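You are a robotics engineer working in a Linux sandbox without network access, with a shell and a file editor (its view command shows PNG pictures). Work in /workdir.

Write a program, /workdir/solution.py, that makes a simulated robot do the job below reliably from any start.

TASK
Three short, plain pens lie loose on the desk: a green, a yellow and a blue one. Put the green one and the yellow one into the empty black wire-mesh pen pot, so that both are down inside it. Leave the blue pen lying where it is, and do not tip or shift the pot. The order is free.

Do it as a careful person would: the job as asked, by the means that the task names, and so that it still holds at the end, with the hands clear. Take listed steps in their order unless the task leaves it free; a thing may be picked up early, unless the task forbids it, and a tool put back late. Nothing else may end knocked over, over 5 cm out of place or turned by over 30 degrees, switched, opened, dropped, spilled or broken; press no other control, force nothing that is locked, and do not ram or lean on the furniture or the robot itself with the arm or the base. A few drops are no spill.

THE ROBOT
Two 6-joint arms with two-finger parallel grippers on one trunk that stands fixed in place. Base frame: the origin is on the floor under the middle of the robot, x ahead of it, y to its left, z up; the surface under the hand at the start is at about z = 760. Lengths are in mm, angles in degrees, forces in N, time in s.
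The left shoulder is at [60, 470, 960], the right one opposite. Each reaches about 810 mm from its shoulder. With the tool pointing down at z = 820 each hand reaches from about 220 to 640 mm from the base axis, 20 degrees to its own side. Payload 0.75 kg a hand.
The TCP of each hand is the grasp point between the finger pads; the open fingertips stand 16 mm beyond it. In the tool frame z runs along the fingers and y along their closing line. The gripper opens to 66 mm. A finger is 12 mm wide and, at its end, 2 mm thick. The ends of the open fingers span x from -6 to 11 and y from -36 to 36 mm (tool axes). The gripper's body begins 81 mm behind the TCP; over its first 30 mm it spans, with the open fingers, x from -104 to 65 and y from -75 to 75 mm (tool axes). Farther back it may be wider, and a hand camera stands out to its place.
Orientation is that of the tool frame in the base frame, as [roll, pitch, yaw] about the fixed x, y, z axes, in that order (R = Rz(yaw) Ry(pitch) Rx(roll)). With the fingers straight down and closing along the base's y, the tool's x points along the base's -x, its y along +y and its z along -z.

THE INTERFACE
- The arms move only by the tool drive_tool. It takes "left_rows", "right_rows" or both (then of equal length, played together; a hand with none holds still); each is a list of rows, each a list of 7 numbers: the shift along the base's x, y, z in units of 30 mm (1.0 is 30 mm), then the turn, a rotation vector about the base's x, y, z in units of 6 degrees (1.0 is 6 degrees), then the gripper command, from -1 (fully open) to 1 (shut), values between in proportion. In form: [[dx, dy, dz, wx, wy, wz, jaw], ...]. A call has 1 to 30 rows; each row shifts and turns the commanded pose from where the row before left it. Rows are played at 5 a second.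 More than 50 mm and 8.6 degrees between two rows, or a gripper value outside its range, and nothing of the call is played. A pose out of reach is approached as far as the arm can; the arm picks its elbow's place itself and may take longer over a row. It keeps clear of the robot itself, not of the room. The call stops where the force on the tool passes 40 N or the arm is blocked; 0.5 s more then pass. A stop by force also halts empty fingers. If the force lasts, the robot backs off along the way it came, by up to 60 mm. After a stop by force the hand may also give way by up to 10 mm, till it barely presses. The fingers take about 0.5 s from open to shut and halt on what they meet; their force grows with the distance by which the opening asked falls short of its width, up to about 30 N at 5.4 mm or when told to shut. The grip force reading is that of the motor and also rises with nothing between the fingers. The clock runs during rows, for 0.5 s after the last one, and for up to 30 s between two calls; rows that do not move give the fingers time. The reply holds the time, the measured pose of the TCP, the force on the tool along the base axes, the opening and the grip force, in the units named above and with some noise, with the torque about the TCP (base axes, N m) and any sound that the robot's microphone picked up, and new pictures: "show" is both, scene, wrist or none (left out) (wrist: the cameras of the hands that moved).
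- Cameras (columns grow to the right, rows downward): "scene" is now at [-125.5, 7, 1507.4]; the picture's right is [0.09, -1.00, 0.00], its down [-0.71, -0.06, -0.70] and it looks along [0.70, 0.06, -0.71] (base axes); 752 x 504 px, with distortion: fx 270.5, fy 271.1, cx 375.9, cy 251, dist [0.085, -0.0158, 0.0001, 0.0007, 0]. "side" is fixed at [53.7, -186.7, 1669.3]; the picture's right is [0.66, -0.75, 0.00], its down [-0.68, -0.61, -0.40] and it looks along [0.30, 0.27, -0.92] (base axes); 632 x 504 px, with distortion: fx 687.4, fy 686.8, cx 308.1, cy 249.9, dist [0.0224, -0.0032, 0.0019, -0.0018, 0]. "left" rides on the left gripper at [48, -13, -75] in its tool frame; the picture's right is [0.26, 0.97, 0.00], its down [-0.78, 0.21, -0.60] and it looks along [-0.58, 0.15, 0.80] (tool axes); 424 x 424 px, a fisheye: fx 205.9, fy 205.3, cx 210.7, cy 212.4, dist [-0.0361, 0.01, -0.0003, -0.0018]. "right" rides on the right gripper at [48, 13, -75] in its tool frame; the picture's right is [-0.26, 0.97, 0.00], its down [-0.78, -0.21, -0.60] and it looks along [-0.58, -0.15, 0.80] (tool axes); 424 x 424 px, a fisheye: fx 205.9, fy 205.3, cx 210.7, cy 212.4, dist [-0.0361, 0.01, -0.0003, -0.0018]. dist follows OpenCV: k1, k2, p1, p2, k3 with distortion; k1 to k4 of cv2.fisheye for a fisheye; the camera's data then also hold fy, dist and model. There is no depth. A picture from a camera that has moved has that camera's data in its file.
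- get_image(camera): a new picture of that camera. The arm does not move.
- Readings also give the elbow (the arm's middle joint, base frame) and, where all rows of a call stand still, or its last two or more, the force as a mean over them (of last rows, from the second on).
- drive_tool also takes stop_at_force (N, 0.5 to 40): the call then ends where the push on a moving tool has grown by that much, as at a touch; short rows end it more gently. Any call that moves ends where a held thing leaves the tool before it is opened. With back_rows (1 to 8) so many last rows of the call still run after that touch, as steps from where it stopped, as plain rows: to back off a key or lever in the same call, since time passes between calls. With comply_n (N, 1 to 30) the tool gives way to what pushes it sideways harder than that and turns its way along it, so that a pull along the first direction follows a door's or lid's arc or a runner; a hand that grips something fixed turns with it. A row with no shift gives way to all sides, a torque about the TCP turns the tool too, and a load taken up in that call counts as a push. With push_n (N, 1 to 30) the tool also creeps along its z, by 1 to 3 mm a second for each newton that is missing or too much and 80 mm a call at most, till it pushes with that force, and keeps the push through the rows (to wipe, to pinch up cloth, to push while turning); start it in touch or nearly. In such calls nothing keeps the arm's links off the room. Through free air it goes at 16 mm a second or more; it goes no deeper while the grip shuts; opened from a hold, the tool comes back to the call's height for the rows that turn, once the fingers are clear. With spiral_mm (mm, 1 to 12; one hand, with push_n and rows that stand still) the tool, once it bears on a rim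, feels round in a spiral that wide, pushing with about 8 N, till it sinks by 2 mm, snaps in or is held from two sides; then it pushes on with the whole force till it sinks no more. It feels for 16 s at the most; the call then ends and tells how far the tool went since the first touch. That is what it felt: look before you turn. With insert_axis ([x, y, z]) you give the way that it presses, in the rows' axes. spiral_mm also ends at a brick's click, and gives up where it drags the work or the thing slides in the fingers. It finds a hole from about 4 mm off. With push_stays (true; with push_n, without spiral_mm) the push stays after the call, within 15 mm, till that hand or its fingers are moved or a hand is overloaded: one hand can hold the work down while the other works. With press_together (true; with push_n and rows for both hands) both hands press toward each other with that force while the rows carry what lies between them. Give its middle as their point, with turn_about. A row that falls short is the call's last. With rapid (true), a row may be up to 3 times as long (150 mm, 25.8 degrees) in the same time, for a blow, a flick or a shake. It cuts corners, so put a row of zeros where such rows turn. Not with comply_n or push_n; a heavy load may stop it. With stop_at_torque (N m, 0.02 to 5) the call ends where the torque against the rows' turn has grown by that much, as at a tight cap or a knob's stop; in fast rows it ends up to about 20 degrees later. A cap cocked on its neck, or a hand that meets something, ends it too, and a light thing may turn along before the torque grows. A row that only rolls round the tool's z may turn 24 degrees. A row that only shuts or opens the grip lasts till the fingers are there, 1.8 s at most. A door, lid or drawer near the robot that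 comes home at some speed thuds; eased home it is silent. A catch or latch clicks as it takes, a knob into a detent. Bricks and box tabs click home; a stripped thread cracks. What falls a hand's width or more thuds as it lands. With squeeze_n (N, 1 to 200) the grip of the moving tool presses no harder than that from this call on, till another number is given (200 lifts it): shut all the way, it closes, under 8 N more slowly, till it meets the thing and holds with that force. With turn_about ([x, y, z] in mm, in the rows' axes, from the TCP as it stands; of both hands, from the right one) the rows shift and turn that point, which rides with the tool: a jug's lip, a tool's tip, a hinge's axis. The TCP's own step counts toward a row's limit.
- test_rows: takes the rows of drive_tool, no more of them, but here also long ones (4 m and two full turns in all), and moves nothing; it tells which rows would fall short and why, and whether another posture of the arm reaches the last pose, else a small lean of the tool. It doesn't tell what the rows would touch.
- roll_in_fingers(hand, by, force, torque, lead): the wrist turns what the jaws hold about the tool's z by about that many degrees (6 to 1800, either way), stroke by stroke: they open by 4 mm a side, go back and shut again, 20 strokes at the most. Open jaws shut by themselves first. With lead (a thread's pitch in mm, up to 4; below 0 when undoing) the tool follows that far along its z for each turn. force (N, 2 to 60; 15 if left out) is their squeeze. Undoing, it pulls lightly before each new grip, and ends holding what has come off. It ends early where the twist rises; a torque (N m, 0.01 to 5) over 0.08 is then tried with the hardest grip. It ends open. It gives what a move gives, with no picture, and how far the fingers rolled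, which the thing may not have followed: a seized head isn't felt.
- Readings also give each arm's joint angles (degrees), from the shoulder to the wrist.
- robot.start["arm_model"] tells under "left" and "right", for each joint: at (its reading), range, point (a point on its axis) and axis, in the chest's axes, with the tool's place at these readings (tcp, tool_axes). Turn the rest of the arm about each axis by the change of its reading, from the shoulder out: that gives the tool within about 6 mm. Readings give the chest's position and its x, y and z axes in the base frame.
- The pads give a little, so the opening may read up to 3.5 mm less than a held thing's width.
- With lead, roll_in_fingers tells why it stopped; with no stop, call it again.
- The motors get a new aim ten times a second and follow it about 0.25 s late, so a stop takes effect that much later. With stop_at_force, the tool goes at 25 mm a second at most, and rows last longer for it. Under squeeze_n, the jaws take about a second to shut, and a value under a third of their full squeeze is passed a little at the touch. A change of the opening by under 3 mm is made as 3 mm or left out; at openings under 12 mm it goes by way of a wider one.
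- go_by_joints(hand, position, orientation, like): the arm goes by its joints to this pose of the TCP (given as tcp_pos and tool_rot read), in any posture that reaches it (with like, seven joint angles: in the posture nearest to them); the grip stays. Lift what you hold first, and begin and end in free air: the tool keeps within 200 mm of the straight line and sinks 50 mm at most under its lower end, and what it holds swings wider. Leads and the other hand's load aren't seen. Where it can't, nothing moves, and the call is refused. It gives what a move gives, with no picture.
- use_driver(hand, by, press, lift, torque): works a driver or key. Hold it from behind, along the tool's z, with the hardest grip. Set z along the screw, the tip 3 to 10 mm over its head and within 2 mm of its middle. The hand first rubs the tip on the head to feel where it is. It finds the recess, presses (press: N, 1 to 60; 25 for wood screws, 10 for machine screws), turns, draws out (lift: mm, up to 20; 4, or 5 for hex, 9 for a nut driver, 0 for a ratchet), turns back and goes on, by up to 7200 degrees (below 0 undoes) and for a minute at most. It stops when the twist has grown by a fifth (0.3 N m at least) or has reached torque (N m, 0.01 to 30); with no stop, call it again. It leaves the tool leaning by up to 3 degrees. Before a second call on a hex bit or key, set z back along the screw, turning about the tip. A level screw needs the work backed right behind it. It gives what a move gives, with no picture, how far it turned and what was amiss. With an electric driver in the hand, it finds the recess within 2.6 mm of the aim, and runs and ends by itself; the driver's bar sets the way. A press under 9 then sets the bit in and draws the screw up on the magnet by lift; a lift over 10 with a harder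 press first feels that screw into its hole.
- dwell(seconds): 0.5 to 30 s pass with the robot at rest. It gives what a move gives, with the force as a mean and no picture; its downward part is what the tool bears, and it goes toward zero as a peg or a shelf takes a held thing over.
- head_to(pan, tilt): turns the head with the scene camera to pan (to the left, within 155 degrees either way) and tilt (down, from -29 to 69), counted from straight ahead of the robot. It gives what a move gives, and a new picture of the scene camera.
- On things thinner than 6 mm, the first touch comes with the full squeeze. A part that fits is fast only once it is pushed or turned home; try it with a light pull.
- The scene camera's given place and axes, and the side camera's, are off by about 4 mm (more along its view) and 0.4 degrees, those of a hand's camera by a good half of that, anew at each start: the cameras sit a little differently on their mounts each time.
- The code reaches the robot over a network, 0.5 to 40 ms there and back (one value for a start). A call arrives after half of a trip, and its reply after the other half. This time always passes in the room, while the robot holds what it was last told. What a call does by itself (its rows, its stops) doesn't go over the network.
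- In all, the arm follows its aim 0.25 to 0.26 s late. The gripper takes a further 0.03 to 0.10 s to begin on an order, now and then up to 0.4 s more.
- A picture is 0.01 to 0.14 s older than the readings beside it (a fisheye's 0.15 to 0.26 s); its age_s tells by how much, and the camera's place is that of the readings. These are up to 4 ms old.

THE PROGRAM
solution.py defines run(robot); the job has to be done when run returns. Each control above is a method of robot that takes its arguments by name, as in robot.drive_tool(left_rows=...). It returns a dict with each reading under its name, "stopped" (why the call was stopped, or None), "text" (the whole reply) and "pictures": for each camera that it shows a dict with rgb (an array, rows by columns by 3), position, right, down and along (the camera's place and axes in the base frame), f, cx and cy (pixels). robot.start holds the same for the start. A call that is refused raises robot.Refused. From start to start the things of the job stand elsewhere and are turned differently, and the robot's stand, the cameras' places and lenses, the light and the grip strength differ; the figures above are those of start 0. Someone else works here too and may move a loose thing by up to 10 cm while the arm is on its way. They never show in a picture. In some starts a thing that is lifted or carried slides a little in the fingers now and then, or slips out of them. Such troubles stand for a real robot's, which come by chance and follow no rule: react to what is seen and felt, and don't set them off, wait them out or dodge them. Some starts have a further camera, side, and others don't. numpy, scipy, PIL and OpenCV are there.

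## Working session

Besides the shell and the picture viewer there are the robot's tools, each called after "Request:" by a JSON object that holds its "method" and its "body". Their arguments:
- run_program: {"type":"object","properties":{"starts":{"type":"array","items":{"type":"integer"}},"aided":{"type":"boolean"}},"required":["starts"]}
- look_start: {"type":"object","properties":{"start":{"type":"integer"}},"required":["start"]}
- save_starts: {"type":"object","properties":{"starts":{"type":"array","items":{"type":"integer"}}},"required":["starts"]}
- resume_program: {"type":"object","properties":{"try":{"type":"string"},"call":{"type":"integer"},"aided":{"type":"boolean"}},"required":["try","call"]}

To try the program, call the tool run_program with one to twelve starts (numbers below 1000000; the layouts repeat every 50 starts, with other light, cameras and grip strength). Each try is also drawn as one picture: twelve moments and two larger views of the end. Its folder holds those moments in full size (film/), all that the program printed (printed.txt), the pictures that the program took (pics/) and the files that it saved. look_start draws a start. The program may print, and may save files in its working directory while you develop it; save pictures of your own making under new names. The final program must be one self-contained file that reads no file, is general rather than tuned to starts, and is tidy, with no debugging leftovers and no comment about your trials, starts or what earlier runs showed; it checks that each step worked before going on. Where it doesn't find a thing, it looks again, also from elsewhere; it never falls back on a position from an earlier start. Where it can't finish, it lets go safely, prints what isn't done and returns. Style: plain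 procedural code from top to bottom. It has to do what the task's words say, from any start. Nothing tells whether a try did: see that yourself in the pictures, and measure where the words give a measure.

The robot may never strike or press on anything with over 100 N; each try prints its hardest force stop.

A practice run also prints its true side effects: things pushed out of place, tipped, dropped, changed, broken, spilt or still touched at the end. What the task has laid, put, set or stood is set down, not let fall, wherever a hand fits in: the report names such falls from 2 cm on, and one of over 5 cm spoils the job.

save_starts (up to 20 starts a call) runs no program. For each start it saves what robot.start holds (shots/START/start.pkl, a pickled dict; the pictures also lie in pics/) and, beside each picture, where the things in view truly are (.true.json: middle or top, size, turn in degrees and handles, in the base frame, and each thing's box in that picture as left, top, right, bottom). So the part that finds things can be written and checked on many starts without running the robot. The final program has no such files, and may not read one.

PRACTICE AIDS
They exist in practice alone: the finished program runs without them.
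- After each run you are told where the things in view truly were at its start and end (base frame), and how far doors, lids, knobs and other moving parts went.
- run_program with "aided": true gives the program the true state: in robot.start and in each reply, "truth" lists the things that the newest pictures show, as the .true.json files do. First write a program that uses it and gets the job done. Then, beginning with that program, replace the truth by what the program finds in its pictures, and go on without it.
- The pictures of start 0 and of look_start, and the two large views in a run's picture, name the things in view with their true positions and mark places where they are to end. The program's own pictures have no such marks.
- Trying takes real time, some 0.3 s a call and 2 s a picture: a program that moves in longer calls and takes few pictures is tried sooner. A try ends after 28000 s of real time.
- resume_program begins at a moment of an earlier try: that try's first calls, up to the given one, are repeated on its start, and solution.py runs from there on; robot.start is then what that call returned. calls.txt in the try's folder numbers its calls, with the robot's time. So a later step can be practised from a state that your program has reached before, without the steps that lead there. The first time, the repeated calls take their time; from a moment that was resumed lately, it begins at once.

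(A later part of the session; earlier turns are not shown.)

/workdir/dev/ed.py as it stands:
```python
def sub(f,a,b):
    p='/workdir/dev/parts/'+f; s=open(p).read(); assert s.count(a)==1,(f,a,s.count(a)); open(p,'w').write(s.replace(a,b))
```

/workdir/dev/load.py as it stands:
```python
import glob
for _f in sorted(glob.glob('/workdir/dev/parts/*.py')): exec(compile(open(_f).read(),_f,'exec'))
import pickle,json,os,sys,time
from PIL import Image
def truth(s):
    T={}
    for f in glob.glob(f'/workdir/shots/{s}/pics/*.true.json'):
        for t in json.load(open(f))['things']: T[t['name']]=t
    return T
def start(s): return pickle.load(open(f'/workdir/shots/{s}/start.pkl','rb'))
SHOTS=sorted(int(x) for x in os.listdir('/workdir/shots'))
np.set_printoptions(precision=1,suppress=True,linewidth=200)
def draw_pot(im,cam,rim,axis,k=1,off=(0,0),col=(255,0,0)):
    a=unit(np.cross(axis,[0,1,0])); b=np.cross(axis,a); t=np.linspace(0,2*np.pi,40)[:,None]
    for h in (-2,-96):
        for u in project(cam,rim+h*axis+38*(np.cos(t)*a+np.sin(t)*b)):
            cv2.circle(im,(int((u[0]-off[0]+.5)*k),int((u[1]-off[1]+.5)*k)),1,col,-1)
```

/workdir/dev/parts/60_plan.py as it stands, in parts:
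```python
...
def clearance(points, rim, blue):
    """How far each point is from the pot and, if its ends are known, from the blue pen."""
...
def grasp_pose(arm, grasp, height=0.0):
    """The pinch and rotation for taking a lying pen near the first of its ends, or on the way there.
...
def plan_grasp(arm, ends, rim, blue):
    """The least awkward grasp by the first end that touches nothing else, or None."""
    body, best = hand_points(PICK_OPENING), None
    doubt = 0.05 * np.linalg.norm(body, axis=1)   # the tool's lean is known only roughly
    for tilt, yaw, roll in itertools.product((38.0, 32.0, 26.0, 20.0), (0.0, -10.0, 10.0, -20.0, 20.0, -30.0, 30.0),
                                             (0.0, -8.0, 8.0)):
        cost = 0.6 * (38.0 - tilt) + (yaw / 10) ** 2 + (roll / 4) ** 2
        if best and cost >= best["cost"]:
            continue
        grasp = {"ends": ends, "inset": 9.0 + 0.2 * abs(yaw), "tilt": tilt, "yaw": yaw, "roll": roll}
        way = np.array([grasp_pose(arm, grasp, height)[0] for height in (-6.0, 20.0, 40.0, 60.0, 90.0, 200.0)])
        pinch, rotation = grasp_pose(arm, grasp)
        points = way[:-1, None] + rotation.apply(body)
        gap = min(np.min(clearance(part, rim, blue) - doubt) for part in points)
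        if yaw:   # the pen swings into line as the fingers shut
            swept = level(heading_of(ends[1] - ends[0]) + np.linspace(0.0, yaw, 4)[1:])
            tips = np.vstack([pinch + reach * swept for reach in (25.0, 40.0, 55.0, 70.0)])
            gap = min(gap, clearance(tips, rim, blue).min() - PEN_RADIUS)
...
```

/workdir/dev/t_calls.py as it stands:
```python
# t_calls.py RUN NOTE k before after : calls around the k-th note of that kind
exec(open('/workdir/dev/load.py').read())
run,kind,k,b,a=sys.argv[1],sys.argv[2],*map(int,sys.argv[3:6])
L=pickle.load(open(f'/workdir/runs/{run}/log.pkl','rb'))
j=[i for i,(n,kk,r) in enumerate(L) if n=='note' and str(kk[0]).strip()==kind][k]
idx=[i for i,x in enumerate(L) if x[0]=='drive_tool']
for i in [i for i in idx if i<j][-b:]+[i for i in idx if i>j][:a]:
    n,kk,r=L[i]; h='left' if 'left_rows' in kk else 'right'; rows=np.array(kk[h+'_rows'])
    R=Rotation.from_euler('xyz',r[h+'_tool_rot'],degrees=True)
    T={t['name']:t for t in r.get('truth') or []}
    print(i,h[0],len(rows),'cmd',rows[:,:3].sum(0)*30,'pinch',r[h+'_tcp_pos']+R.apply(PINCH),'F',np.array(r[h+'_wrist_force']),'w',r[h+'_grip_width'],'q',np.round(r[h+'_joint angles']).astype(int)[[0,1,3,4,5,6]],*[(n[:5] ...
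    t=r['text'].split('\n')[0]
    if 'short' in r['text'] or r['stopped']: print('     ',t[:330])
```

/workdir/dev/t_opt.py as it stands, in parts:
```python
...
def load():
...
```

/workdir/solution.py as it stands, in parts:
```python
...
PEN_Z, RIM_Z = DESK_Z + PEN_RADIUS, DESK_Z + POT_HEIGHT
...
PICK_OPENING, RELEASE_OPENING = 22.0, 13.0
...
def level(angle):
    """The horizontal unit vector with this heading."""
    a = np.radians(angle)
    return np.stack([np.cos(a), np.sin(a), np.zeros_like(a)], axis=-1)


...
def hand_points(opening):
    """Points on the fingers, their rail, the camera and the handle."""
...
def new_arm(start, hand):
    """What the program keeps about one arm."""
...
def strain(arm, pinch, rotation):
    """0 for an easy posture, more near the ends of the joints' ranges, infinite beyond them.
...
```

Request:
{"method": "run_program", "body": {"starts": [2,52,102,152,202,67,105], "aided": true}}

```text
start 2: the program ran to its end; ended at 352 s after 188 calls; force stops 0; side effects: none; picture: runs/027_start2/film.png
truly, at the start (base frame, mm): green mini pen middle [450.0, -120.0, 763.0], turned -70.0 degrees; pen pot middle [387.0, 57.0, 809.0], turned 92.0 degrees; yellow mini pen middle [450.0, 120.0, 763.0], turned -110.0 degrees; blue mini pen middle [450.0, 220.0, 763.0], turned -110.0 degrees; paste brush middle [373.0, 400.0, 765.0], turned -90.0 degrees; floral pocket mirror middle [591.0, -145.0, 765.0], turned -130.0 degrees; cream note card middle [590.0, 190.0, 761.0], turned -90.0 degrees; lemon print bag clip lever middle [627.0, -268.0, 781.0], turned to -0.0 degrees (shut 0.0, open 20.0); lemon print bag clip middle [630.0, -267.0, 775.0], turned -69.0 degrees; order pad middle [635.0, 40.0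, 764.0], turned -86.0 degrees; ink pad lid middle [584.0, 380.0, 775.0], turned to -0.0 degrees (shut 0.0, open 178.0); ink pad middle [584.0, 380.0, 767.0], turned -90.0 degrees; paper flower middle [640.0, 285.0, 760.0], turned -80.0 degrees; pink flower magnet middle [688.0, -202.0, 783.0], turned -90.0 degrees
truly, at the end (base frame, mm): green mini pen middle [387.0, 57.0, 783.0], turned 102.0 degrees; pen pot middle [387.0, 57.0, 809.0], turned 92.0 degrees; yellow mini pen middle [379.0, 54.0, 787.0], turned 63.0 degrees; paste brush middle [373.0, 400.0, 765.0], turned -90.0 degrees; blue mini pen middle [450.0, 220.0, 763.0], turned -110.0 degrees; ink pad lid middle [584.0, 380.0, 775.0], turned to -0.0 degrees (shut 0.0, open 178.0); ink pad middle [584.0, 380.0, 767.0], turned -90.0 degrees; long marker cap middle [621.0, -368.0, 775.0], turned 83.0 degrees; lemon print bag clip lever middle [627.0, -268.0, 781.0], turned to -0.0 degrees (shut 0.0, open 20.0); grey floral bag clip lever middle [620.0, -232.0, 781.0], turned to -0.0 degrees (shut 0.0, open 20.0); rubber stamp middle [600.0, 490.0, 799.0], turned -90.0 degrees; cream note card middle [590.0, 190.0, 761.0], turned -90.0 degrees; paper flower middle [640.0, 285.0, 760.0], turned -80.0 degrees; floral pocket mirror middle [591.0, -145.0, 765.0], turned -130.0 degrees; lilac crystal pen middle [655.0, -352.0, 774.0], turned 85.0 degrees; white pencil middle [675.0, -363.0, 774.0], turned 83.0 degrees
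truly, parts that move: lemon print bag clip lever turns from 0 (shut) to 20 (open) degrees: -0 at the start, -0 to -0 on the way, -0 at the end; ink pad lid turns from 0 (shut) to 178 (open) degrees: -0 at the start, -0 to -0 on the way, -0 at the end; correction tape supply reel turns from 0 (shut) to 360 (open) degrees: -0 at the start, -0 to -0 on the way, -0 at the end; grey floral bag clip lever turns from 0 (shut) to 20 (open) degrees: -0 at the start, -0 to -0 on the way, -0 at the end; top left drawer cabinet drawer slides from 0 (shut) to 315 (open) mm: 0 at the start, 0 to 0 on the way, 0 at the end
Looking again: the fingers have missed the yellow pen.
Looking again: the fingers have missed the yellow pen.
Done: the green and the yellow pen are in the pot.

start 52: the program ran to its end; ended at 300 s after 157 calls; force stops 1, the hardest at 40 N; side effects: none; picture: runs/027_start52/film.png
truly, at the start (base frame, mm): green mini pen middle [450.0, -120.0, 763.0], turned -70.0 degrees; pen pot middle [387.0, 57.0, 809.0], turned 92.0 degrees; yellow mini pen middle [450.0, 120.0, 763.0], turned -110.0 degrees; blue mini pen middle [450.0, 220.0, 763.0], turned -110.0 degrees; floral pocket mirror middle [591.0, -145.0, 765.0], turned -130.0 degrees; grey floral bag clip lever middle [620.0, -232.0, 781.0], turned to -0.0 degrees (shut 0.0, open 20.0); grey floral bag clip middle [622.0, -230.0, 775.0], turned -55.0 degrees; lemon print bag clip lever middle [627.0, -268.0, 781.0], turned to -0.0 degrees (shut 0.0, open 20.0); lemon print bag clip middle [630.0, -267.0, 775.0], turned -69.0 degrees; paste brush middle [373.0, 400.0, 765.0], turned -90.0 degrees; order pad middle [635.0, 40.0, 764.0], turned -86.0 degrees; pink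 flower magnet middle [688.0, -202.0, 783.0], turned -90.0 degrees; yellow flower magnet middle [686.0, -226.0, 783.0], turned -90.0 degrees; cream note card middle [590.0, 190.0, 761.0], turned -90.0 degrees
truly, at the end (base frame, mm): green mini pen middle [387.0, 56.0, 783.0], turned 162.0 degrees; pen pot middle [387.0, 57.0, 809.0], turned 92.0 degrees; yellow mini pen middle [380.0, 55.0, 785.0], turned -32.0 degrees; paste brush middle [373.0, 400.0, 765.0], turned -90.0 degrees; blue mini pen middle [450.0, 220.0, 763.0], turned -110.0 degrees; ink pad lid middle [584.0, 380.0, 775.0], turned to -0.0 degrees (shut 0.0, open 178.0); ink pad middle [584.0, 380.0, 767.0], turned -90.0 degrees; long marker cap middle [621.0, -368.0, 775.0], turned 83.0 degrees; lemon print bag clip lever middle [627.0, -268.0, 781.0], turned to -0.0 degrees (shut 0.0, open 20.0); grey floral bag clip lever middle [620.0, -232.0, 781.0], turned to -0.0 degrees (shut 0.0, open 20.0); lemon print bag clip middle [630.0, -267.0, 775.0], turned -69.0 degrees; grey floral bag clip middle [622.0, -230.0, 775.0], turned -55.0 degrees; rubber stamp middle [600.0, 490.0, 799.0], turned -90.0 degrees; cream note card middle [590.0, 190.0, 761.0], turned -90.0 degrees; floral pocket mirror middle [591.0, -145.0, 765.0], turned -130.0 degrees; lilac crystal pen middle [655.0, -352.0, 774.0], turned 85.0 degrees
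truly, parts that move: grey floral bag clip lever turns from 0 (shut) to 20 (open) degrees: -0 at the start, -0 to -0 on the way, -0 at the end; lemon print bag clip lever turns from 0 (shut) to 20 (open) degrees: -0 at the start, -0 to -0 on the way, -0 at the end; ink pad lid turns from 0 (shut) to 178 (open) degrees: -0 at the start, -0 to -0 on the way, -0 at the end; top left drawer cabinet drawer slides from 0 (shut) to 315 (open) mm: 0 at the start, 0 to 0 on the way, 0 at the end
Looking again: the fingers have missed the yellow pen.
Looking again: neither hand gets at the yellow pen.
Done: the green and the yellow pen are in the pot.

start 102: the program ran to its end; ended at 209 s after 111 calls; force stops 0; side effects: none; picture: runs/027_start102/film.png
truly, at the start (base frame, mm): green mini pen middle [450.0, -120.0, 763.0], turned -70.0 degrees; pen pot middle [387.0, 57.0, 809.0], turned 92.0 degrees; yellow mini pen middle [450.0, 120.0, 763.0], turned -110.0 degrees; blue mini pen middle [450.0, 220.0, 763.0], turned -110.0 degrees; floral pocket mirror middle [591.0, -145.0, 765.0], turned -130.0 degrees; grey floral bag clip lever middle [620.0, -232.0, 781.0], turned to -0.0 degrees (shut 0.0, open 20.0); grey floral bag clip middle [622.0, -230.0, 775.0], turned -55.0 degrees; lemon print bag clip lever middle [627.0, -268.0, 781.0], turned to -0.0 degrees (shut 0.0, open 20.0); lemon print bag clip middle [630.0, -267.0, 775.0], turned -69.0 degrees; paste brush middle [373.0, 400.0, 765.0], turned -90.0 degrees
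truly, at the end (base frame, mm): green mini pen middle [387.0, 57.0, 783.0], turned 163.0 degrees; pen pot middle [387.0, 57.0, 809.0], turned 92.0 degrees; yellow mini pen middle [380.0, 51.0, 786.0], turned -74.0 degrees; paste brush middle [373.0, 400.0, 765.0], turned -90.0 degrees; blue mini pen middle [450.0, 220.0, 763.0], turned -110.0 degrees; ink pad lid middle [584.0, 380.0, 775.0], turned to -0.0 degrees (shut 0.0, open 178.0); ink pad middle [584.0, 380.0, 767.0], turned -90.0 degrees; long marker cap middle [621.0, -368.0, 775.0], turned 83.0 degrees; lemon print bag clip lever middle [627.0, -268.0, 781.0], turned to -0.0 degrees (shut 0.0, open 20.0); grey floral bag clip lever middle [620.0, -232.0, 781.0], turned to -0.0 degrees (shut 0.0, open 20.0); lemon print bag clip middle [630.0, -267.0, 775.0], turned -69.0 degrees; grey floral bag clip middle [622.0, -230.0, 775.0], turned -55.0 degrees; rubber stamp middle [600.0, 490.0, 799.0], turned -90.0 degrees; cream note card middle [590.0, 190.0, 761.0], turned -90.0 degrees; floral pocket mirror middle [591.0, -145.0, 765.0], turned -130.0 degrees; lilac crystal pen middle [655.0, -352.0, 774.0], turned 85.0 degrees
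truly, parts that move: grey floral bag clip lever turns from 0 (shut) to 20 (open) degrees: -0 at the start, -0 to -0 on the way, -0 at the end; lemon print bag clip lever turns from 0 (shut) to 20 (open) degrees: -0 at the start, -0 to -0 on the way, -0 at the end; ink pad lid turns from 0 (shut) to 178 (open) degrees: -0 at the start, -0 to -0 on the way, -0 at the end; top left drawer cabinet drawer slides from 0 (shut) to 315 (open) mm: 0 at the start, 0 to 0 on the way, 0 at the end
Done: the green and the yellow pen are in the pot.

start 152: the program ran to its end; ended at 211 s after 111 calls; force stops 0; side effects: none; picture: runs/027_start152/film.png
truly, at the start (base frame, mm): green mini pen middle [450.0, -120.0, 763.0], turned -70.0 degrees; pen pot middle [387.0, 57.0, 809.0], turned 92.0 degrees; yellow mini pen middle [450.0, 120.0, 763.0], turned -110.0 degrees; blue mini pen middle [450.0, 220.0, 763.0], turned -110.0 degrees; paste brush middle [373.0, 400.0, 765.0], turned -90.0 degrees; cream note card middle [590.0, 190.0, 761.0], turned -90.0 degrees; order pad middle [635.0, 40.0, 764.0], turned -86.0 degrees; ink pad lid middle [584.0, 380.0, 775.0], turned to -0.0 degrees (shut 0.0, open 178.0); paper flower middle [640.0, 285.0, 760.0], turned -80.0 degrees; ink pad middle [584.0, 380.0, 767.0], turned -90.0 degrees
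truly, at the end (base frame, mm): green mini pen middle [387.0, 56.0, 784.0], turned 152.0 degrees; pen pot middle [387.0, 57.0, 809.0], turned 92.0 degrees; yellow mini pen middle [379.0, 55.0, 785.0], turned 145.0 degrees; paste brush middle [373.0, 400.0, 765.0], turned -90.0 degrees; blue mini pen middle [450.0, 220.0, 763.0], turned -110.0 degrees; ink pad lid middle [584.0, 380.0, 775.0], turned to -0.0 degrees (shut 0.0, open 178.0); ink pad middle [584.0, 380.0, 767.0], turned -90.0 degrees; long marker cap middle [621.0, -368.0, 775.0], turned 83.0 degrees; lemon print bag clip lever middle [627.0, -268.0, 781.0], turned to -0.0 degrees (shut 0.0, open 20.0); grey floral bag clip lever middle [620.0, -232.0, 781.0], turned to -0.0 degrees (shut 0.0, open 20.0); rubber stamp middle [600.0, 490.0, 799.0], turned -90.0 degrees; cream note card middle [590.0, 190.0, 761.0], turned -90.0 degrees; floral pocket mirror middle [591.0, -145.0, 765.0], turned -130.0 degrees; lilac crystal pen middle [655.0, -352.0, 774.0], turned 85.0 degrees; paper flower middle [640.0, 285.0, 760.0], turned -80.0 degrees; white pencil middle [675.0, -363.0, 774.0], turned 83.0 degrees
truly, parts that move: ink pad lid turns from 0 (shut) to 178 (open) degrees: -0 at the start, -0 to -0 on the way, -0 at the end; lemon print bag clip lever turns from 0 (shut) to 20 (open) degrees: -0 at the start, -0 to -0 on the way, -0 at the end; correction tape supply reel turns from 0 (shut) to 360 (open) degrees: -0 at the start, -0 to -0 on the way, -0 at the end; grey floral bag clip lever turns from 0 (shut) to 20 (open) degrees: -0 at the start, -0 to -0 on the way, -0 at the end; top left drawer cabinet drawer slides from 0 (shut) to 315 (open) mm: 0 at the start, 0 to 0 on the way, 0 at the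 end
Done: the green and the yellow pen are in the pot.

start 202: the program ran to its end; ended at 274 s after 152 calls; force stops 1, the hardest at 40 N; side effects: none; picture: runs/027_start202/film.png
truly, at the start (base frame, mm): green mini pen middle [450.0, -120.0, 763.0], turned -70.0 degrees; pen pot middle [387.0, 57.0, 809.0], turned 92.0 degrees; yellow mini pen middle [450.0, 120.0, 763.0], turned -110.0 degrees; blue mini pen middle [450.0, 220.0, 763.0], turned -110.0 degrees; paste brush middle [373.0, 400.0, 765.0], turned -90.0 degrees; floral pocket mirror middle [591.0, -145.0, 765.0], turned -130.0 degrees; cream note card middle [590.0, 190.0, 761.0], turned -90.0 degrees; grey floral bag clip lever middle [620.0, -232.0, 781.0], turned to -0.0 degrees (shut 0.0, open 20.0); grey floral bag clip middle [622.0, -230.0, 775.0], turned -55.0 degrees; lemon print bag clip lever middle [627.0, -268.0, 781.0], turned to -0.0 degrees (shut 0.0, open 20.0); order pad middle [635.0, 40.0, 764.0], turned -86.0 degrees; lemon print bag clip middle [630.0, -267.0, 775.0], turned -69.0 degrees; ink pad lid middle [584.0, 380.0, 775.0], turned to -0.0 degrees (shut 0.0, open 178.0); ink pad middle [584.0, 380.0, 767.0], turned -90.0 degrees; pink flower magnet middle [688.0, -202.0, 783.0], turned -90.0 degrees; paper flower middle [640.0, 285.0, 760.0], turned -80.0 degrees
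truly, at the end (base frame, mm): green mini pen middle [401.0, 78.0, 803.0], turned -159.0 degrees; pen pot middle [387.0, 57.0, 809.0], turned 92.0 degrees; yellow mini pen middle [386.0, 57.0, 784.0], turned 170.0 degrees; paste brush middle [373.0, 400.0, 765.0], turned -90.0 degrees; blue mini pen middle [450.0, 220.0, 763.0], turned -110.0 degrees; ink pad lid middle [584.0, 380.0, 775.0], turned to -0.0 degrees (shut 0.0, open 178.0); ink pad middle [584.0, 380.0, 767.0], turned -90.0 degrees; long marker cap middle [621.0, -368.0, 775.0], turned 83.0 degrees; lemon print bag clip lever middle [627.0, -268.0, 781.0], turned to -0.0 degrees (shut 0.0, open 20.0); grey floral bag clip lever middle [620.0, -232.0, 781.0], turned to -0.0 degrees (shut 0.0, open 20.0); rubber stamp middle [600.0, 490.0, 799.0], turned -90.0 degrees; cream note card middle [590.0, 190.0, 761.0], turned -90.0 degrees; lemon print bag clip middle [630.0, -267.0, 775.0], turned -69.0 degrees; grey floral bag clip middle [622.0, -230.0, 775.0], turned -55.0 degrees; paper flower middle [640.0, 285.0, 760.0], turned -80.0 degrees; floral pocket mirror middle [591.0, -145.0, 765.0], turned -130.0 degrees
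truly, parts that move: grey floral bag clip lever turns from 0 (shut) to 20 (open) degrees: -0 at the start, -0 to -0 on the way, -0 at the end; lemon print bag clip lever turns from 0 (shut) to 20 (open) degrees: -0 at the start, -0 to -0 on the way, -0 at the end; ink pad lid turns from 0 (shut) to 178 (open) degrees: -0 at the start, -0 to -0 on the way, -0 at the end; top left drawer cabinet drawer slides from 0 (shut) to 315 (open) mm: 0 at the start, 0 to 0 on the way, 0 at the end
Looking again: the fingers have missed the yellow pen.
Done: the green and the yellow pen are in the pot.

start 67: the program ran to its end; ended at 270 s after 146 calls; force stops 0; side effects: none; picture: runs/027_start67/film.png
truly, at the start (base frame, mm): green mini pen middle [450.0, -70.0, 763.0], turned -70.0 degrees; pen pot middle [387.0, 5.0, 809.0], turned 21.0 degrees; yellow mini pen middle [450.0, 170.0, 763.0], turned -110.0 degrees; blue mini pen middle [450.0, 270.0, 763.0], turned -110.0 degrees; cream note card middle [590.0, 240.0, 761.0], turned -90.0 degrees; paste brush middle [373.0, 450.0, 765.0], turned -90.0 degrees; order pad middle [635.0, 90.0, 764.0], turned -86.0 degrees; ink pad lid middle [584.0, 430.0, 775.0], turned to -0.0 degrees (shut 0.0, open 178.0); paper flower middle [640.0, 335.0, 760.0], turned -80.0 degrees; ink pad middle [584.0, 430.0, 767.0], turned -90.0 degrees; green note card middle [690.0, 240.0, 761.0], turned -90.0 degrees; floral pocket mirror middle [591.0, -95.0, 765.0], turned -130.0 degrees
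truly, at the end (base frame, mm): green mini pen middle [381.0, 11.0, 787.0], turned 139.0 degrees; pen pot middle [387.0, 5.0, 809.0], turned 21.0 degrees; yellow mini pen middle [388.0, 6.0, 784.0], turned 26.0 degrees; paste brush middle [373.0, 450.0, 765.0], turned -90.0 degrees; blue mini pen middle [450.0, 270.0, 763.0], turned -110.0 degrees; ink pad lid middle [584.0, 430.0, 775.0], turned to -0.0 degrees (shut 0.0, open 178.0); ink pad middle [584.0, 430.0, 767.0], turned -90.0 degrees; cream note card middle [590.0, 240.0, 761.0], turned -90.0 degrees; long marker cap middle [621.0, -318.0, 775.0], turned 83.0 degrees; lemon print bag clip lever middle [627.0, -218.0, 781.0], turned to -0.0 degrees (shut 0.0, open 20.0); paper flower middle [640.0, 335.0, 760.0], turned -80.0 degrees; lemon print bag clip middle [630.0, -217.0, 775.0], turned -69.0 degrees; grey floral bag clip lever middle [620.0, -182.0, 781.0], turned to -0.0 degrees (shut 0.0, open 20.0); grey floral bag clip middle [622.0, -180.0, 775.0], turned -55.0 degrees; rubber stamp middle [600.0, 540.0, 799.0], turned -90.0 degrees; lilac crystal pen middle [655.0, -302.0, 774.0], turned 85.0 degrees
truly, parts that move: ink pad lid turns from 0 (shut) to 178 (open) degrees: -0 at the start, -0 to -0 on the way, -0 at the end; lemon print bag clip lever turns from 0 (shut) to 20 (open) degrees: -0 at the start, -0 to -0 on the way, -0 at the end; grey floral bag clip lever turns from 0 (shut) to 20 (open) degrees: -0 at the start, -0 to -0 on the way, -0 at the end; top left drawer cabinet drawer slides from 0 (shut) to 315 (open) mm: 0 at the start, 0 to 0 on the way, 0 at the end; correction tape supply reel turns from 0 (shut) to 360 (open) degrees: -0 at the start, -0 to -0 on the way, -0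 at the end
Looking again: the fingers have missed the green pen.
Done: the green and the yellow pen are in the pot.

start 105: the program ran to its end; ended at 212 s after 113 calls; force stops 0; side effects: none; picture: runs/027_start105/film.png
truly, at the start (base frame, mm): green mini pen middle [450.0, -70.0, 763.0], turned -70.0 degrees; pen pot middle [399.0, 99.0, 809.0], turned 75.0 degrees; yellow mini pen middle [450.0, 170.0, 763.0], turned -110.0 degrees; blue mini pen middle [450.0, 270.0, 763.0], turned -110.0 degrees; paste brush middle [373.0, 450.0, 765.0], turned -90.0 degrees; cream note card middle [590.0, 240.0, 761.0], turned -90.0 degrees; ink pad lid middle [584.0, 430.0, 775.0], turned to -0.0 degrees (shut 0.0, open 178.0); ink pad middle [584.0, 430.0, 767.0], turned -90.0 degrees; paper flower middle [640.0, 335.0, 760.0], turned -80.0 degrees; rubber stamp middle [600.0, 540.0, 799.0], turned -90.0 degrees; floral pocket mirror middle [591.0, -95.0, 765.0], turned -130.0 degrees
truly, at the end (base frame, mm): green mini pen middle [400.0, 99.0, 784.0], turned -64.0 degrees; pen pot middle [399.0, 99.0, 809.0], turned 75.0 degrees; yellow mini pen middle [408.0, 105.0, 787.0], turned 47.0 degrees; paste brush middle [373.0, 450.0, 765.0], turned -90.0 degrees; blue mini pen middle [450.0, 270.0, 763.0], turned -110.0 degrees; ink pad lid middle [584.0, 430.0, 775.0], turned to -0.0 degrees (shut 0.0, open 178.0); ink pad middle [584.0, 430.0, 767.0], turned -90.0 degrees; cream note card middle [590.0, 240.0, 761.0], turned -90.0 degrees; long marker cap middle [621.0, -318.0, 775.0], turned 83.0 degrees; lemon print bag clip lever middle [627.0, -218.0, 781.0], turned to -0.0 degrees (shut 0.0, open 20.0); paper flower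 middle [640.0, 335.0, 760.0], turned -80.0 degrees; lemon print bag clip middle [630.0, -217.0, 775.0], turned -69.0 degrees; grey floral bag clip lever middle [620.0, -182.0, 781.0], turned to -0.0 degrees (shut 0.0, open 20.0); grey floral bag clip middle [621.0, -180.0, 775.0], turned -55.0 degrees; lilac crystal pen middle [655.0, -302.0, 774.0], turned 85.0 degrees; rubber stamp middle [600.0, 540.0, 799.0], turned -90.0 degrees
truly, parts that move: ink pad lid turns from 0 (shut) to 178 (open) degrees: -0 at the start, -0 to -0 on the way, -0 at the end; lemon print bag clip lever turns from 0 (shut) to 20 (open) degrees: -0 at the start, -0 to -0 on the way, -0 at the end; grey floral bag clip lever turns from 0 (shut) to 20 (open) degrees: -0 at the start, -0 to -0 on the way, -0 at the end; top left drawer cabinet drawer slides from 0 (shut) to 315 (open) mm: 0 at the start, 0 to 0 on the way, 0 at the end; second left drawer cabinet drawer slides from 0 (shut) to 315 (open) mm: 0 at the start, 0 to 0 on the way, 0 at the end
Done: the green and the yellow pen are in the pot.
```

```bash
cd /workdir; for s in 2 52 202 67; do echo == $s; grep "again\|grip\|STOP\|TROUB\|shut\|eased" runs/027_start$s/notes.txt | cut -c1-150; done; python3 dev/t_calls.py 027_start52 STOPPED 0 6 6 yellow | cut -c1-200;python3 dev/t_calls.py 027_start202 STOPPED 0 6 6 yellow | cut -c1-200; python3 dev/t_calls.py 027_start67 TROUBLE 0 12 0 green | cut -c1-200
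```

```text
== 2
again inset=9.0 tilt=38.0 yaw=0.0 roll=0.0 cost=0.23 gap=62.49 colour=green
   eased [ 413.3 -129.   762.6] (-8.7 -9.7 8.6)
   grip 5.2 32.8
shut [ 0.3  3.5 -0.7] 9.0 5.2 (-4.4 -5.0 4.9)
again inset=15.0 tilt=38.0 yaw=-30.0 roll=-8.0 cost=20.93 gap=15.3 colour=yellow
   eased [421.8 126.9 761.7] (-6.8 8.2 7.4)
STOPPED stopped in row 3 (left hand): the held thing left the tool; the commanded pose is now the measured one
STOPPED stopped in row 1 (left hand): the held thing left the tool; the commanded pose is now the measured one
   grip 0.0 14.4
   grip 0.0 25.5
   grip 0.0 26.0
TROUBLE the fingers have missed the yellow pen
again inset=15.0 tilt=38.0 yaw=-30.0 roll=-8.0 cost=16.26 gap=17.32 colour=yellow
   eased [421.7 125.3 762.7] (-8.3 11.7 9.2)
STOPPED stopped in row 4 (left hand): the held thing left the tool; the commanded pose is now the measured one
STOPPED stopped in row 2 (left hand): the held thing left the tool; the commanded pose is now the measured one
   grip 0.0 23.2
   grip 0.0 25.9
   grip 0.0 25.8
TROUBLE the fingers have missed the yellow pen
again inset=13.0 tilt=38.0 yaw=-20.0 roll=0.0 cost=6.07 gap=14.19 colour=yellow
   eased [422.8 122.6 761.2] (-8.7 9.3 9.0)
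   grip 5.2 33.4
shut [ 3.  -5.4 -2. ] 13.0 5.2 (-1.0 1.9 4.9)
== 52
again inset=9.0 tilt=38.0 yaw=0.0 roll=0.0 cost=0.3 gap=62.93 colour=green
   eased [ 415.9 -129.5  762.6] (-3.8 -4.6 4.2)
   grip 5.3 32.7
shut [ 2.7  2.2 -0.9] 9.0 5.3 (-0.1 -1.3 3.8)
again inset=15.0 tilt=38.0 yaw=-30.0 roll=-8.0 cost=21.04 gap=15.02 colour=yellow
   eased [421. 128. 762.] (-1.9 5.9 3.0)
STOPPED stopped in row 3 (left hand): the force on the tool passed its limit at 40 N (the readings are from after the stop); the commanded pose is now
   grip 0.0 25.3
   grip 0.0 25.8
   grip 0.0 26.1
TROUBLE the fingers have missed the yellow pen
TROUBLE neither hand gets at the yellow pen
again inset=15.0 tilt=38.0 yaw=-30.0 roll=-8.0 cost=38.11 gap=5.87 colour=yellow
   eased [414.1 112.3 761.7] (-3.5 7.2 6.0)
   grip 6.4 11.2
   grip 4.8 33.0
shut [ 2.1 -7.  -0.2] 15.0 4.8 (0.4 -1.3 4.0)
== 202
again inset=9.0 tilt=38.0 yaw=0.0 roll=0.0 cost=0.33 gap=62.88 colour=green
   eased [ 417.3 -127.9  762.4] (-5.3 -4.6 6.1)
   grip 5.3 31.5
shut [ 2.7  3.4 -0.3] 9.0 5.3 (-1.7 -4.9 4.2)
again inset=15.0 tilt=38.0 yaw=-30.0 roll=-8.0 cost=20.78 gap=16.46 colour=yellow
   eased [420.5 125.8 761.3] (-3.7 9.4 7.1)
STOPPED stopped in row 4 (left hand): the force on the tool passed its limit at 40 N (the readings are from after the stop); the commanded pose is now
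   grip 0.0 24.9
   grip 0.0 25.4
   grip 0.0 24.9
TROUBLE the fingers have missed the yellow pen
again inset=15.0 tilt=38.0 yaw=-30.0 roll=-8.0 cost=14.88 gap=16.75 colour=yellow
   eased [422.4 118.6 762.3] (-2.4 6.8 6.2)
   grip 5.3 32.0
shut [ 0.9 -5.2 -1.2] 15.0 5.3 (-2.8 4.1 5.0)
== 67
again inset=15.0 tilt=38.0 yaw=30.0 roll=8.0 cost=16.14 gap=30.05 colour=green
   eased [427.4 -75.3 766. ] (-3.6 -5.6 5.7)
STOPPED stopped in row 4 (right hand): the held thing left the tool; the commanded pose is now the measured one
   grip 0.0 23.1
   grip 0.0 23.5
   grip 0.0 23.7
TROUBLE the fingers have missed the green pen
again inset=11.0 tilt=38.0 yaw=10.0 roll=0.0 cost=1.0 gap=62.48 colour=yellow
   eased [419.  169.4 764.3] (-9.5 7.5 7.8)
   grip 5.2 30.3
shut [ 2.4 -1.8  1.4] 11.0 5.2 (-0.6 0.5 2.5)
again inset=15.0 tilt=38.0 yaw=30.0 roll=0.0 cost=10.56 gap=20.86 colour=green
   eased [425.6 -69.5 764.3] (-3.9 -5.3 5.6)
STOPPED stopped in row 4 (right hand): the held thing left the tool; the commanded pose is now the measured one
   grip 5.0 30.0
shut [2.2 4.  3.4] 15.0 5.0 (2.2 2.0 -0.4)
153 l 3 cmd [-0.3 -0.9 -3. ] pinch [420.6 128.2 761.5] F [-11.9  12.2  16.7] w 21.8 q [ 38  32 116 115  14  57] ('pen p', [387.0, 57.0, 809.0], 760.0) ('yello', [450.0, 120.0, 763.0], 760.0)
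155 l 1 cmd [0.  0.  6.3] pinch [421. 128. 762.] F [-1.9  5.9  3. ] w 22.4 q [ 38  32 116 112  14  60] ('pen p', [387.0, 57.0, 809.0], 760.0) ('yello', [450.0, 120.0, 763.0], 760.0)
157 l 4 cmd [0. 0. 0.] pinch [418.8 125.4 762.3] F [-2.9  3.6  5.1] w 17.4 q [ 38  32 116 113  14  60] ('pen p', [387.0, 57.0, 809.0], 760.0) ('yello', [450.0, 120.0, 763.0], 760.0)
158 l 4 cmd [0. 0. 0.] pinch [418.8 125.4 762.2] F [0.5 0.8 3. ] w 13.4 q [ 38  32 116 113  14  60] ('pen p', [387.0, 57.0, 809.0], 760.0) ('yello', [448.0, 117.0, 763.0], 759.0)
159 l 4 cmd [0. 0. 0.] pinch [418.9 125.4 762.1] F [-0.2  0.3  4.9] w 10.4 q [ 38  32 116 113  14  60] ('pen p', [387.0, 57.0, 809.0], 760.0) ('yello', [449.0, 118.0, 763.0], 759.0)
160 l 4 cmd [0. 0. 0.] pinch [420.1 122.8 766.3] F [2.  1.3 0.2] w 5.9 q [ 38  32 116 114  14  59] ('pen p', [387.0, 57.0, 809.0], 760.0) ('yello', [447.0, 112.0, 763.0], 759.0)
      time: 157.5
162 l 4 cmd [0. 0. 0.] pinch [419.9 122.8 766.2] F [1.8 0.7 0.5] w 5.9 q [ 38  32 116 114  14  59] ('pen p', [387.0, 57.0, 809.0], 760.0) ('yello', [447.0, 112.0, 763.0], 759.0)
163 l 4 cmd [0. 0. 0.] pinch [419.  123.2 765.6] F [-1.8  2.   1.5] w 0.0 q [ 38  32 116 112  14  61] ('pen p', [387.0, 57.0, 809.0], 760.0) ('yello', [447.0, 112.0, 763.0], 759.0)
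165 l 4 cmd [0. 0. 0.] pinch [419.4 123.1 765.7] F [1.3 0.6 1. ] w 10.9 q [ 38  32 116 113  14  60] ('pen p', [387.0, 57.0, 809.0], 760.0) ('yello', [442.0, 104.0, 763.0], 759.0)
166 l 4 cmd [0. 0. 0.] pinch [418.7 123.4 765. ] F [-3.   2.6  1.2] w 0.0 q [ 38  32 116 111  14  62] ('pen p', [387.0, 57.0, 809.0], 760.0) ('yello', [442.0, 104.0, 763.0], 759.0)
168 l 4 cmd [0. 0. 0.] pinch [419.4 123.2 765.5] F [ 0.6 -1.6  1.4] w 10.9 q [ 38  32 116 112  14  60] ('pen p', [387.0, 57.0, 809.0], 760.0) ('yello', [442.0, 104.0, 763.0], 759.0)
169 l 4 cmd [0. 0. 0.] pinch [420.  123.  766.1] F [-1.2  0.  -0.3] w 0.0 q [ 38  32 116 114  14  59] ('pen p', [387.0, 57.0, 809.0], 760.0) ('yello', [442.0, 104.0, 763.0], 759.0)
157 l 3 cmd [-0.3 -0.9 -3. ] pinch [420.3 126.  761. ] F [-14.6  14.9  19.5] w 21.8 q [ 38  33 116 121  14  52] ('pen p', [387.0, 57.0, 809.0], 760.0) ('yello', [450.0, 120.0, 763.0], 760.0)
159 l 1 cmd [0. 0. 6.] pinch [420.5 125.8 761.3] F [-3.7  9.4  7.1] w 22.4 q [ 38  32 116 119  14  54] ('pen p', [387.0, 57.0, 809.0], 760.0) ('yello', [450.0, 120.0, 763.0], 760.0)
161 l 4 cmd [0. 0. 0.] pinch [418.5 123.5 761.5] F [-5.1  4.6  4.4] w 17.2 q [ 39  33 116 119  14  55] ('pen p', [387.0, 57.0, 809.0], 760.0) ('yello', [449.0, 119.0, 763.0], 759.0)
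162 l 4 cmd [0. 0. 0.] pinch [418.5 123.4 761.5] F [-1.2  2.3  4.5] w 13.2 q [ 39  33 116 119  14  55] ('pen p', [387.0, 57.0, 809.0], 760.0) ('yello', [449.0, 118.0, 763.0], 759.0)
163 l 4 cmd [0. 0. 0.] pinch [418.6 123.3 761.4] F [-2.9  3.5  4. ] w 10.6 q [ 39  33 116 119  14  55] ('pen p', [387.0, 57.0, 809.0], 760.0) ('yello', [448.0, 116.0, 763.0], 759.0)
164 l 4 cmd [0. 0. 0.] pinch [420.2 122.1 765.8] F [-1.   1.6  1.4] w 5.9 q [ 39  32 116 116  14  57] ('pen p', [387.0, 57.0, 809.0], 760.0) ('yello', [448.0, 110.0, 763.0], 759.0)
      time: 157.8
166 l 4 cmd [0. 0. 0.] pinch [420.1 122.1 765.7] F [-0.8  2.1  0.5] w 5.9 q [ 39  32 116 116  14  58] ('pen p', [387.0, 57.0, 809.0], 760.0) ('yello', [448.0, 110.0, 763.0], 759.0)
167 l 4 cmd [0. 0. 0.] pinch [420.2 121.5 766. ] F [-0.8  1.3  1.3] w 0.0 q [ 39  32 116 117  14  56] ('pen p', [387.0, 57.0, 809.0], 760.0) ('yello', [448.0, 110.0, 763.0], 759.0)
169 l 4 cmd [0. 0. 0.] pinch [419.7 121.6 765.7] F [-2.1  2.7  1. ] w 10.9 q [ 39  32 116 116  14  57] ('pen p', [387.0, 57.0, 809.0], 760.0) ('yello', [450.0, 112.0, 763.0], 759.0)
170 l 4 cmd [0. 0. 0.] pinch [420.2 121.4 766.2] F [-1.4  0.2  0.8] w 0.0 q [ 39  32 116 117  14  56] ('pen p', [387.0, 57.0, 809.0], 760.0) ('yello', [448.0, 111.0, 763.0], 759.0)
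172 l 4 cmd [0. 0. 0.] pinch [419.4 121.3 766.1] F [-1.5  2.3  1.6] w 10.9 q [ 39  32 116 117  14  57] ('pen p', [387.0, 57.0, 809.0], 760.0) ('yello', [450.0, 112.0, 763.0], 759.0)
173 l 4 cmd [0. 0. 0.] pinch [419.6 121.  766.4] F [-2.2  0.4  4.9] w 0.0 q [ 39  32 116 116  14  57] ('pen p', [387.0, 57.0, 809.0], 760.0) ('yello', [449.0, 111.0, 763.0], 759.0)
63 r 1 cmd [0.  0.  6.2] pinch [427.4 -75.3 766. ] F [-3.6 -5.6  5.7] w 22.1 q [ 42  36 106  92  12  85] ('green', [450.0, -70.0, 763.0], 760.0) ('pen p', [387.0, 5.0, 809.0], 760.0)
65 r 4 cmd [0. 0. 0.] pinch [426.3 -74.6 765.9] F [-6.  -5.9  4.9] w 17.0 q [ 42  36 106  90  12  87] ('green', [450.0, -70.0, 763.0], 760.0) ('pen p', [387.0, 5.0, 809.0], 760.0)
66 r 4 cmd [0. 0. 0.] pinch [426.5 -74.5 765.9] F [-1.1 -3.   4.3] w 14.1 q [ 43  36 106  91  12  87] ('green', [449.0, -68.0, 763.0], 759.0) ('pen p', [387.0, 5.0, 809.0], 760.0)
67 r 4 cmd [0. 0. 0.] pinch [425.2 -73.  766. ] F [-2.2 -1.2  4. ] w 9.9 q [ 43  36 106  91  12  86] ('green', [448.0, -65.0, 763.0], 759.0) ('pen p', [387.0, 5.0, 809.0], 760.0)
68 r 4 cmd [0. 0. 0.] pinch [426.3 -71.9 767.8] F [-0.4 -1.7  1.4] w 7.1 q [ 43  36 106  92  12  85] ('green', [447.0, -61.0, 763.0], 759.0) ('pen p', [387.0, 5.0, 809.0], 760.0)
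      time: 75.3
70 r 4 cmd [0. 0. 0.] pinch [427.3 -71.9 770.2] F [-1.8 -3.   1.7] w 6.1 q [ 43  36 106  91  12  86] ('green', [447.0, -61.0, 763.0], 759.0) ('pen p', [387.0, 5.0, 809.0], 760.0)
71 r 4 cmd [0. 0. 0.] pinch [427.5 -71.4 770.6] F [ 0.4 -0.6  0.8] w 0.0 q [ 43  36 106  92  12  85] ('green', [447.0, -59.0, 763.0], 759.0) ('pen p', [387.0, 5.0, 809.0], 760.0)
73 r 4 cmd [0. 0. 0.] pinch [426.7 -71.  770.7] F [-2.9 -0.8  1.8] w 10.9 q [ 43  36 106  92  12  85] ('green', [447.0, -59.0, 763.0], 759.0) ('pen p', [387.0, 5.0, 809.0], 760.0)
74 r 4 cmd [0. 0. 0.] pinch [426.8 -71.5 770.3] F [-1.8 -4.3  3.6] w 0.0 q [ 43  36 106  91  12  86] ('green', [446.0, -59.0, 763.0], 759.0) ('pen p', [387.0, 5.0, 809.0], 760.0)
76 r 4 cmd [0. 0. 0.] pinch [426.5 -71.1 770.5] F [-1.9  0.3 -0.3] w 10.9 q [ 43  36 106  91  12  86] ('green', [446.0, -58.0, 763.0], 759.0) ('pen p', [387.0, 5.0, 809.0], 760.0)
77 r 4 cmd [0. 0. 0.] pinch [426.9 -70.9 770.9] F [0.4 2.3 0.9] w 0.0 q [ 43  36 106  92  12  85] ('green', [446.0, -58.0, 763.0], 759.0) ('pen p', [387.0, 5.0, 809.0], 760.0)
79 r 4 cmd [0. 0. 0.] pinch [426.5 -71.8 769.8] F [-1.5 -2.7 -0.3] w 22.1 q [ 43  36 106  90  12  87] ('green', [446.0, -58.0, 763.0], 759.0) ('pen p', [387.0, 5.0, 809.0], 760.0)
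```

```bash
cd /workdir; python3 - <<'E'
exec(open('dev/ed.py').read())
sub('60_plan.py','''"inset": 9.0 + 0.2 * abs(yaw), "tilt"''','''"inset": 9.0 - 0.1 * abs(yaw), "tilt"''')
sub('60_plan.py','''        cost = 0.6 * (38.0 - tilt) + (yaw / 10) ** 2 + (roll / 4) ** 2
''','''        wedge = np.sin(np.radians(yaw)) / np.tan(np.radians(73.0 - tilt))   # a finger's sloping edge rides on the pen
        cost = 0.6 * (38.0 - tilt) + 35.0 * wedge ** 2 + (roll / 4) ** 2
''')
E
sh dev/build.sh
cat > dev/t_gap.py <<'E'
import sys,pickle,numpy as np,itertools
src=open('/workdir/solution.py').read().split('# ---- development logging')[0]
def note(*a): pass
exec(src)
L=pickle.load(open('/workdir/runs/027_start2/log.pkl','rb')); start=L[0][2]
arms=[new_arm(start,h) for h in('left','right')]
def table(arm,ends,rim,blue):
    body=hand_points(PICK_OPENING); doubt=0.05*np.linalg.norm(body,axis=1)
    for roll in (0,-8,8):
        print('roll',roll)
        for tilt in (38,32,26,20,10,0):
            row=[]
            for yaw in (-40,-30,-20,-10,0,10,20,30):
                g={"ends":ends,"inset":9-0.1*abs(yaw),"tilt":tilt,"yaw":yaw,"roll":roll}
                way=np.array([grasp_pose(arm,g,h)[0] for h in(-6,20,40,60,90)]); p,R=grasp_pose(arm,g)
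                gap=min(np.min(clearance(part,rim,blue)-doubt) for part in way[:,None]+R.apply(body))
                row.append('%4.0f/%-4.0f'%(gap,strain(arm,p,R)))
            print('%3d'%tilt,*row)
if __name__=='__main__':
    pen=lambda x,y,a: np.array([x,y,PEN_Z])+np.array([-40,36])[:,None]*level(a)
    print(arms[0]['links'])
    table(arms[0],pen(450,120,-20.),np.array([387,57,RIM_Z]),pen(450,220,-20.))
E
python3 dev/t_gap.py
```

```text
[305.79905167 300.09400194 199.71627375]
roll 0
 38   15/2      13/inf     7/inf    -4/4      -6/0      -6/0      -7/0      -7/0   
 32    8/3       7/inf     1/inf    -6/5      -6/0      -7/0      -7/0      -7/0   
 26    2/0       4/2      -6/inf    -6/1      -6/0      -7/0      -7/0      -7/0   
 20   -3/0      -4/5      -6/inf    -6/0      -6/0      -6/0      -7/0      -7/0   
 10   -6/0      -6/inf    -6/inf    -6/1      -6/0      -7/0      -7/0      -7/0   
  0   -6/2      -6/inf    -6/inf    -6/5      -6/0      -6/0      -6/0      -6/0   
roll -8
 38   23/0      19/2      13/inf     0/inf    -5/4      -6/0      -6/0      -7/0   
 32   19/0      15/2       5/inf    -2/inf    -6/inf    -6/1      -6/0      -7/0   
 26   13/0       8/0       0/1      -5/inf    -6/3      -6/0      -6/0      -7/0   
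 20    9/0       2/0      -2/4      -5/inf    -6/0      -6/0      -7/0      -7/0   
 10   -1/0      -2/0      -4/inf    -6/inf    -6/1      -6/0      -6/0      -6/0   
  0   -5/0      -5/3      -5/inf    -5/inf    -5/4      -5/0      -5/0      -5/0   
roll 8
 38    8/inf     2/inf    -1/4      -4/0      -7/0      -7/0      -7/0      -7/0   
 32   -1/inf    -4/inf    -4/4      -7/0      -7/0      -7/0      -7/0      -7/0   
 26   -5/4      -5/6      -6/0      -7/0      -7/0      -7/0      -7/0      -7/0   
 20   -5/5      -5/inf    -7/0      -7/0      -7/0      -7/0      -7/0      -7/0   
 10   -6/inf    -7/inf    -7/2      -7/0      -7/0      -7/0      -7/0      -7/0   
  0   -7/inf    -7/inf    -7/inf    -7/0      -7/0      -7/0      -7/0      -7/0   
```

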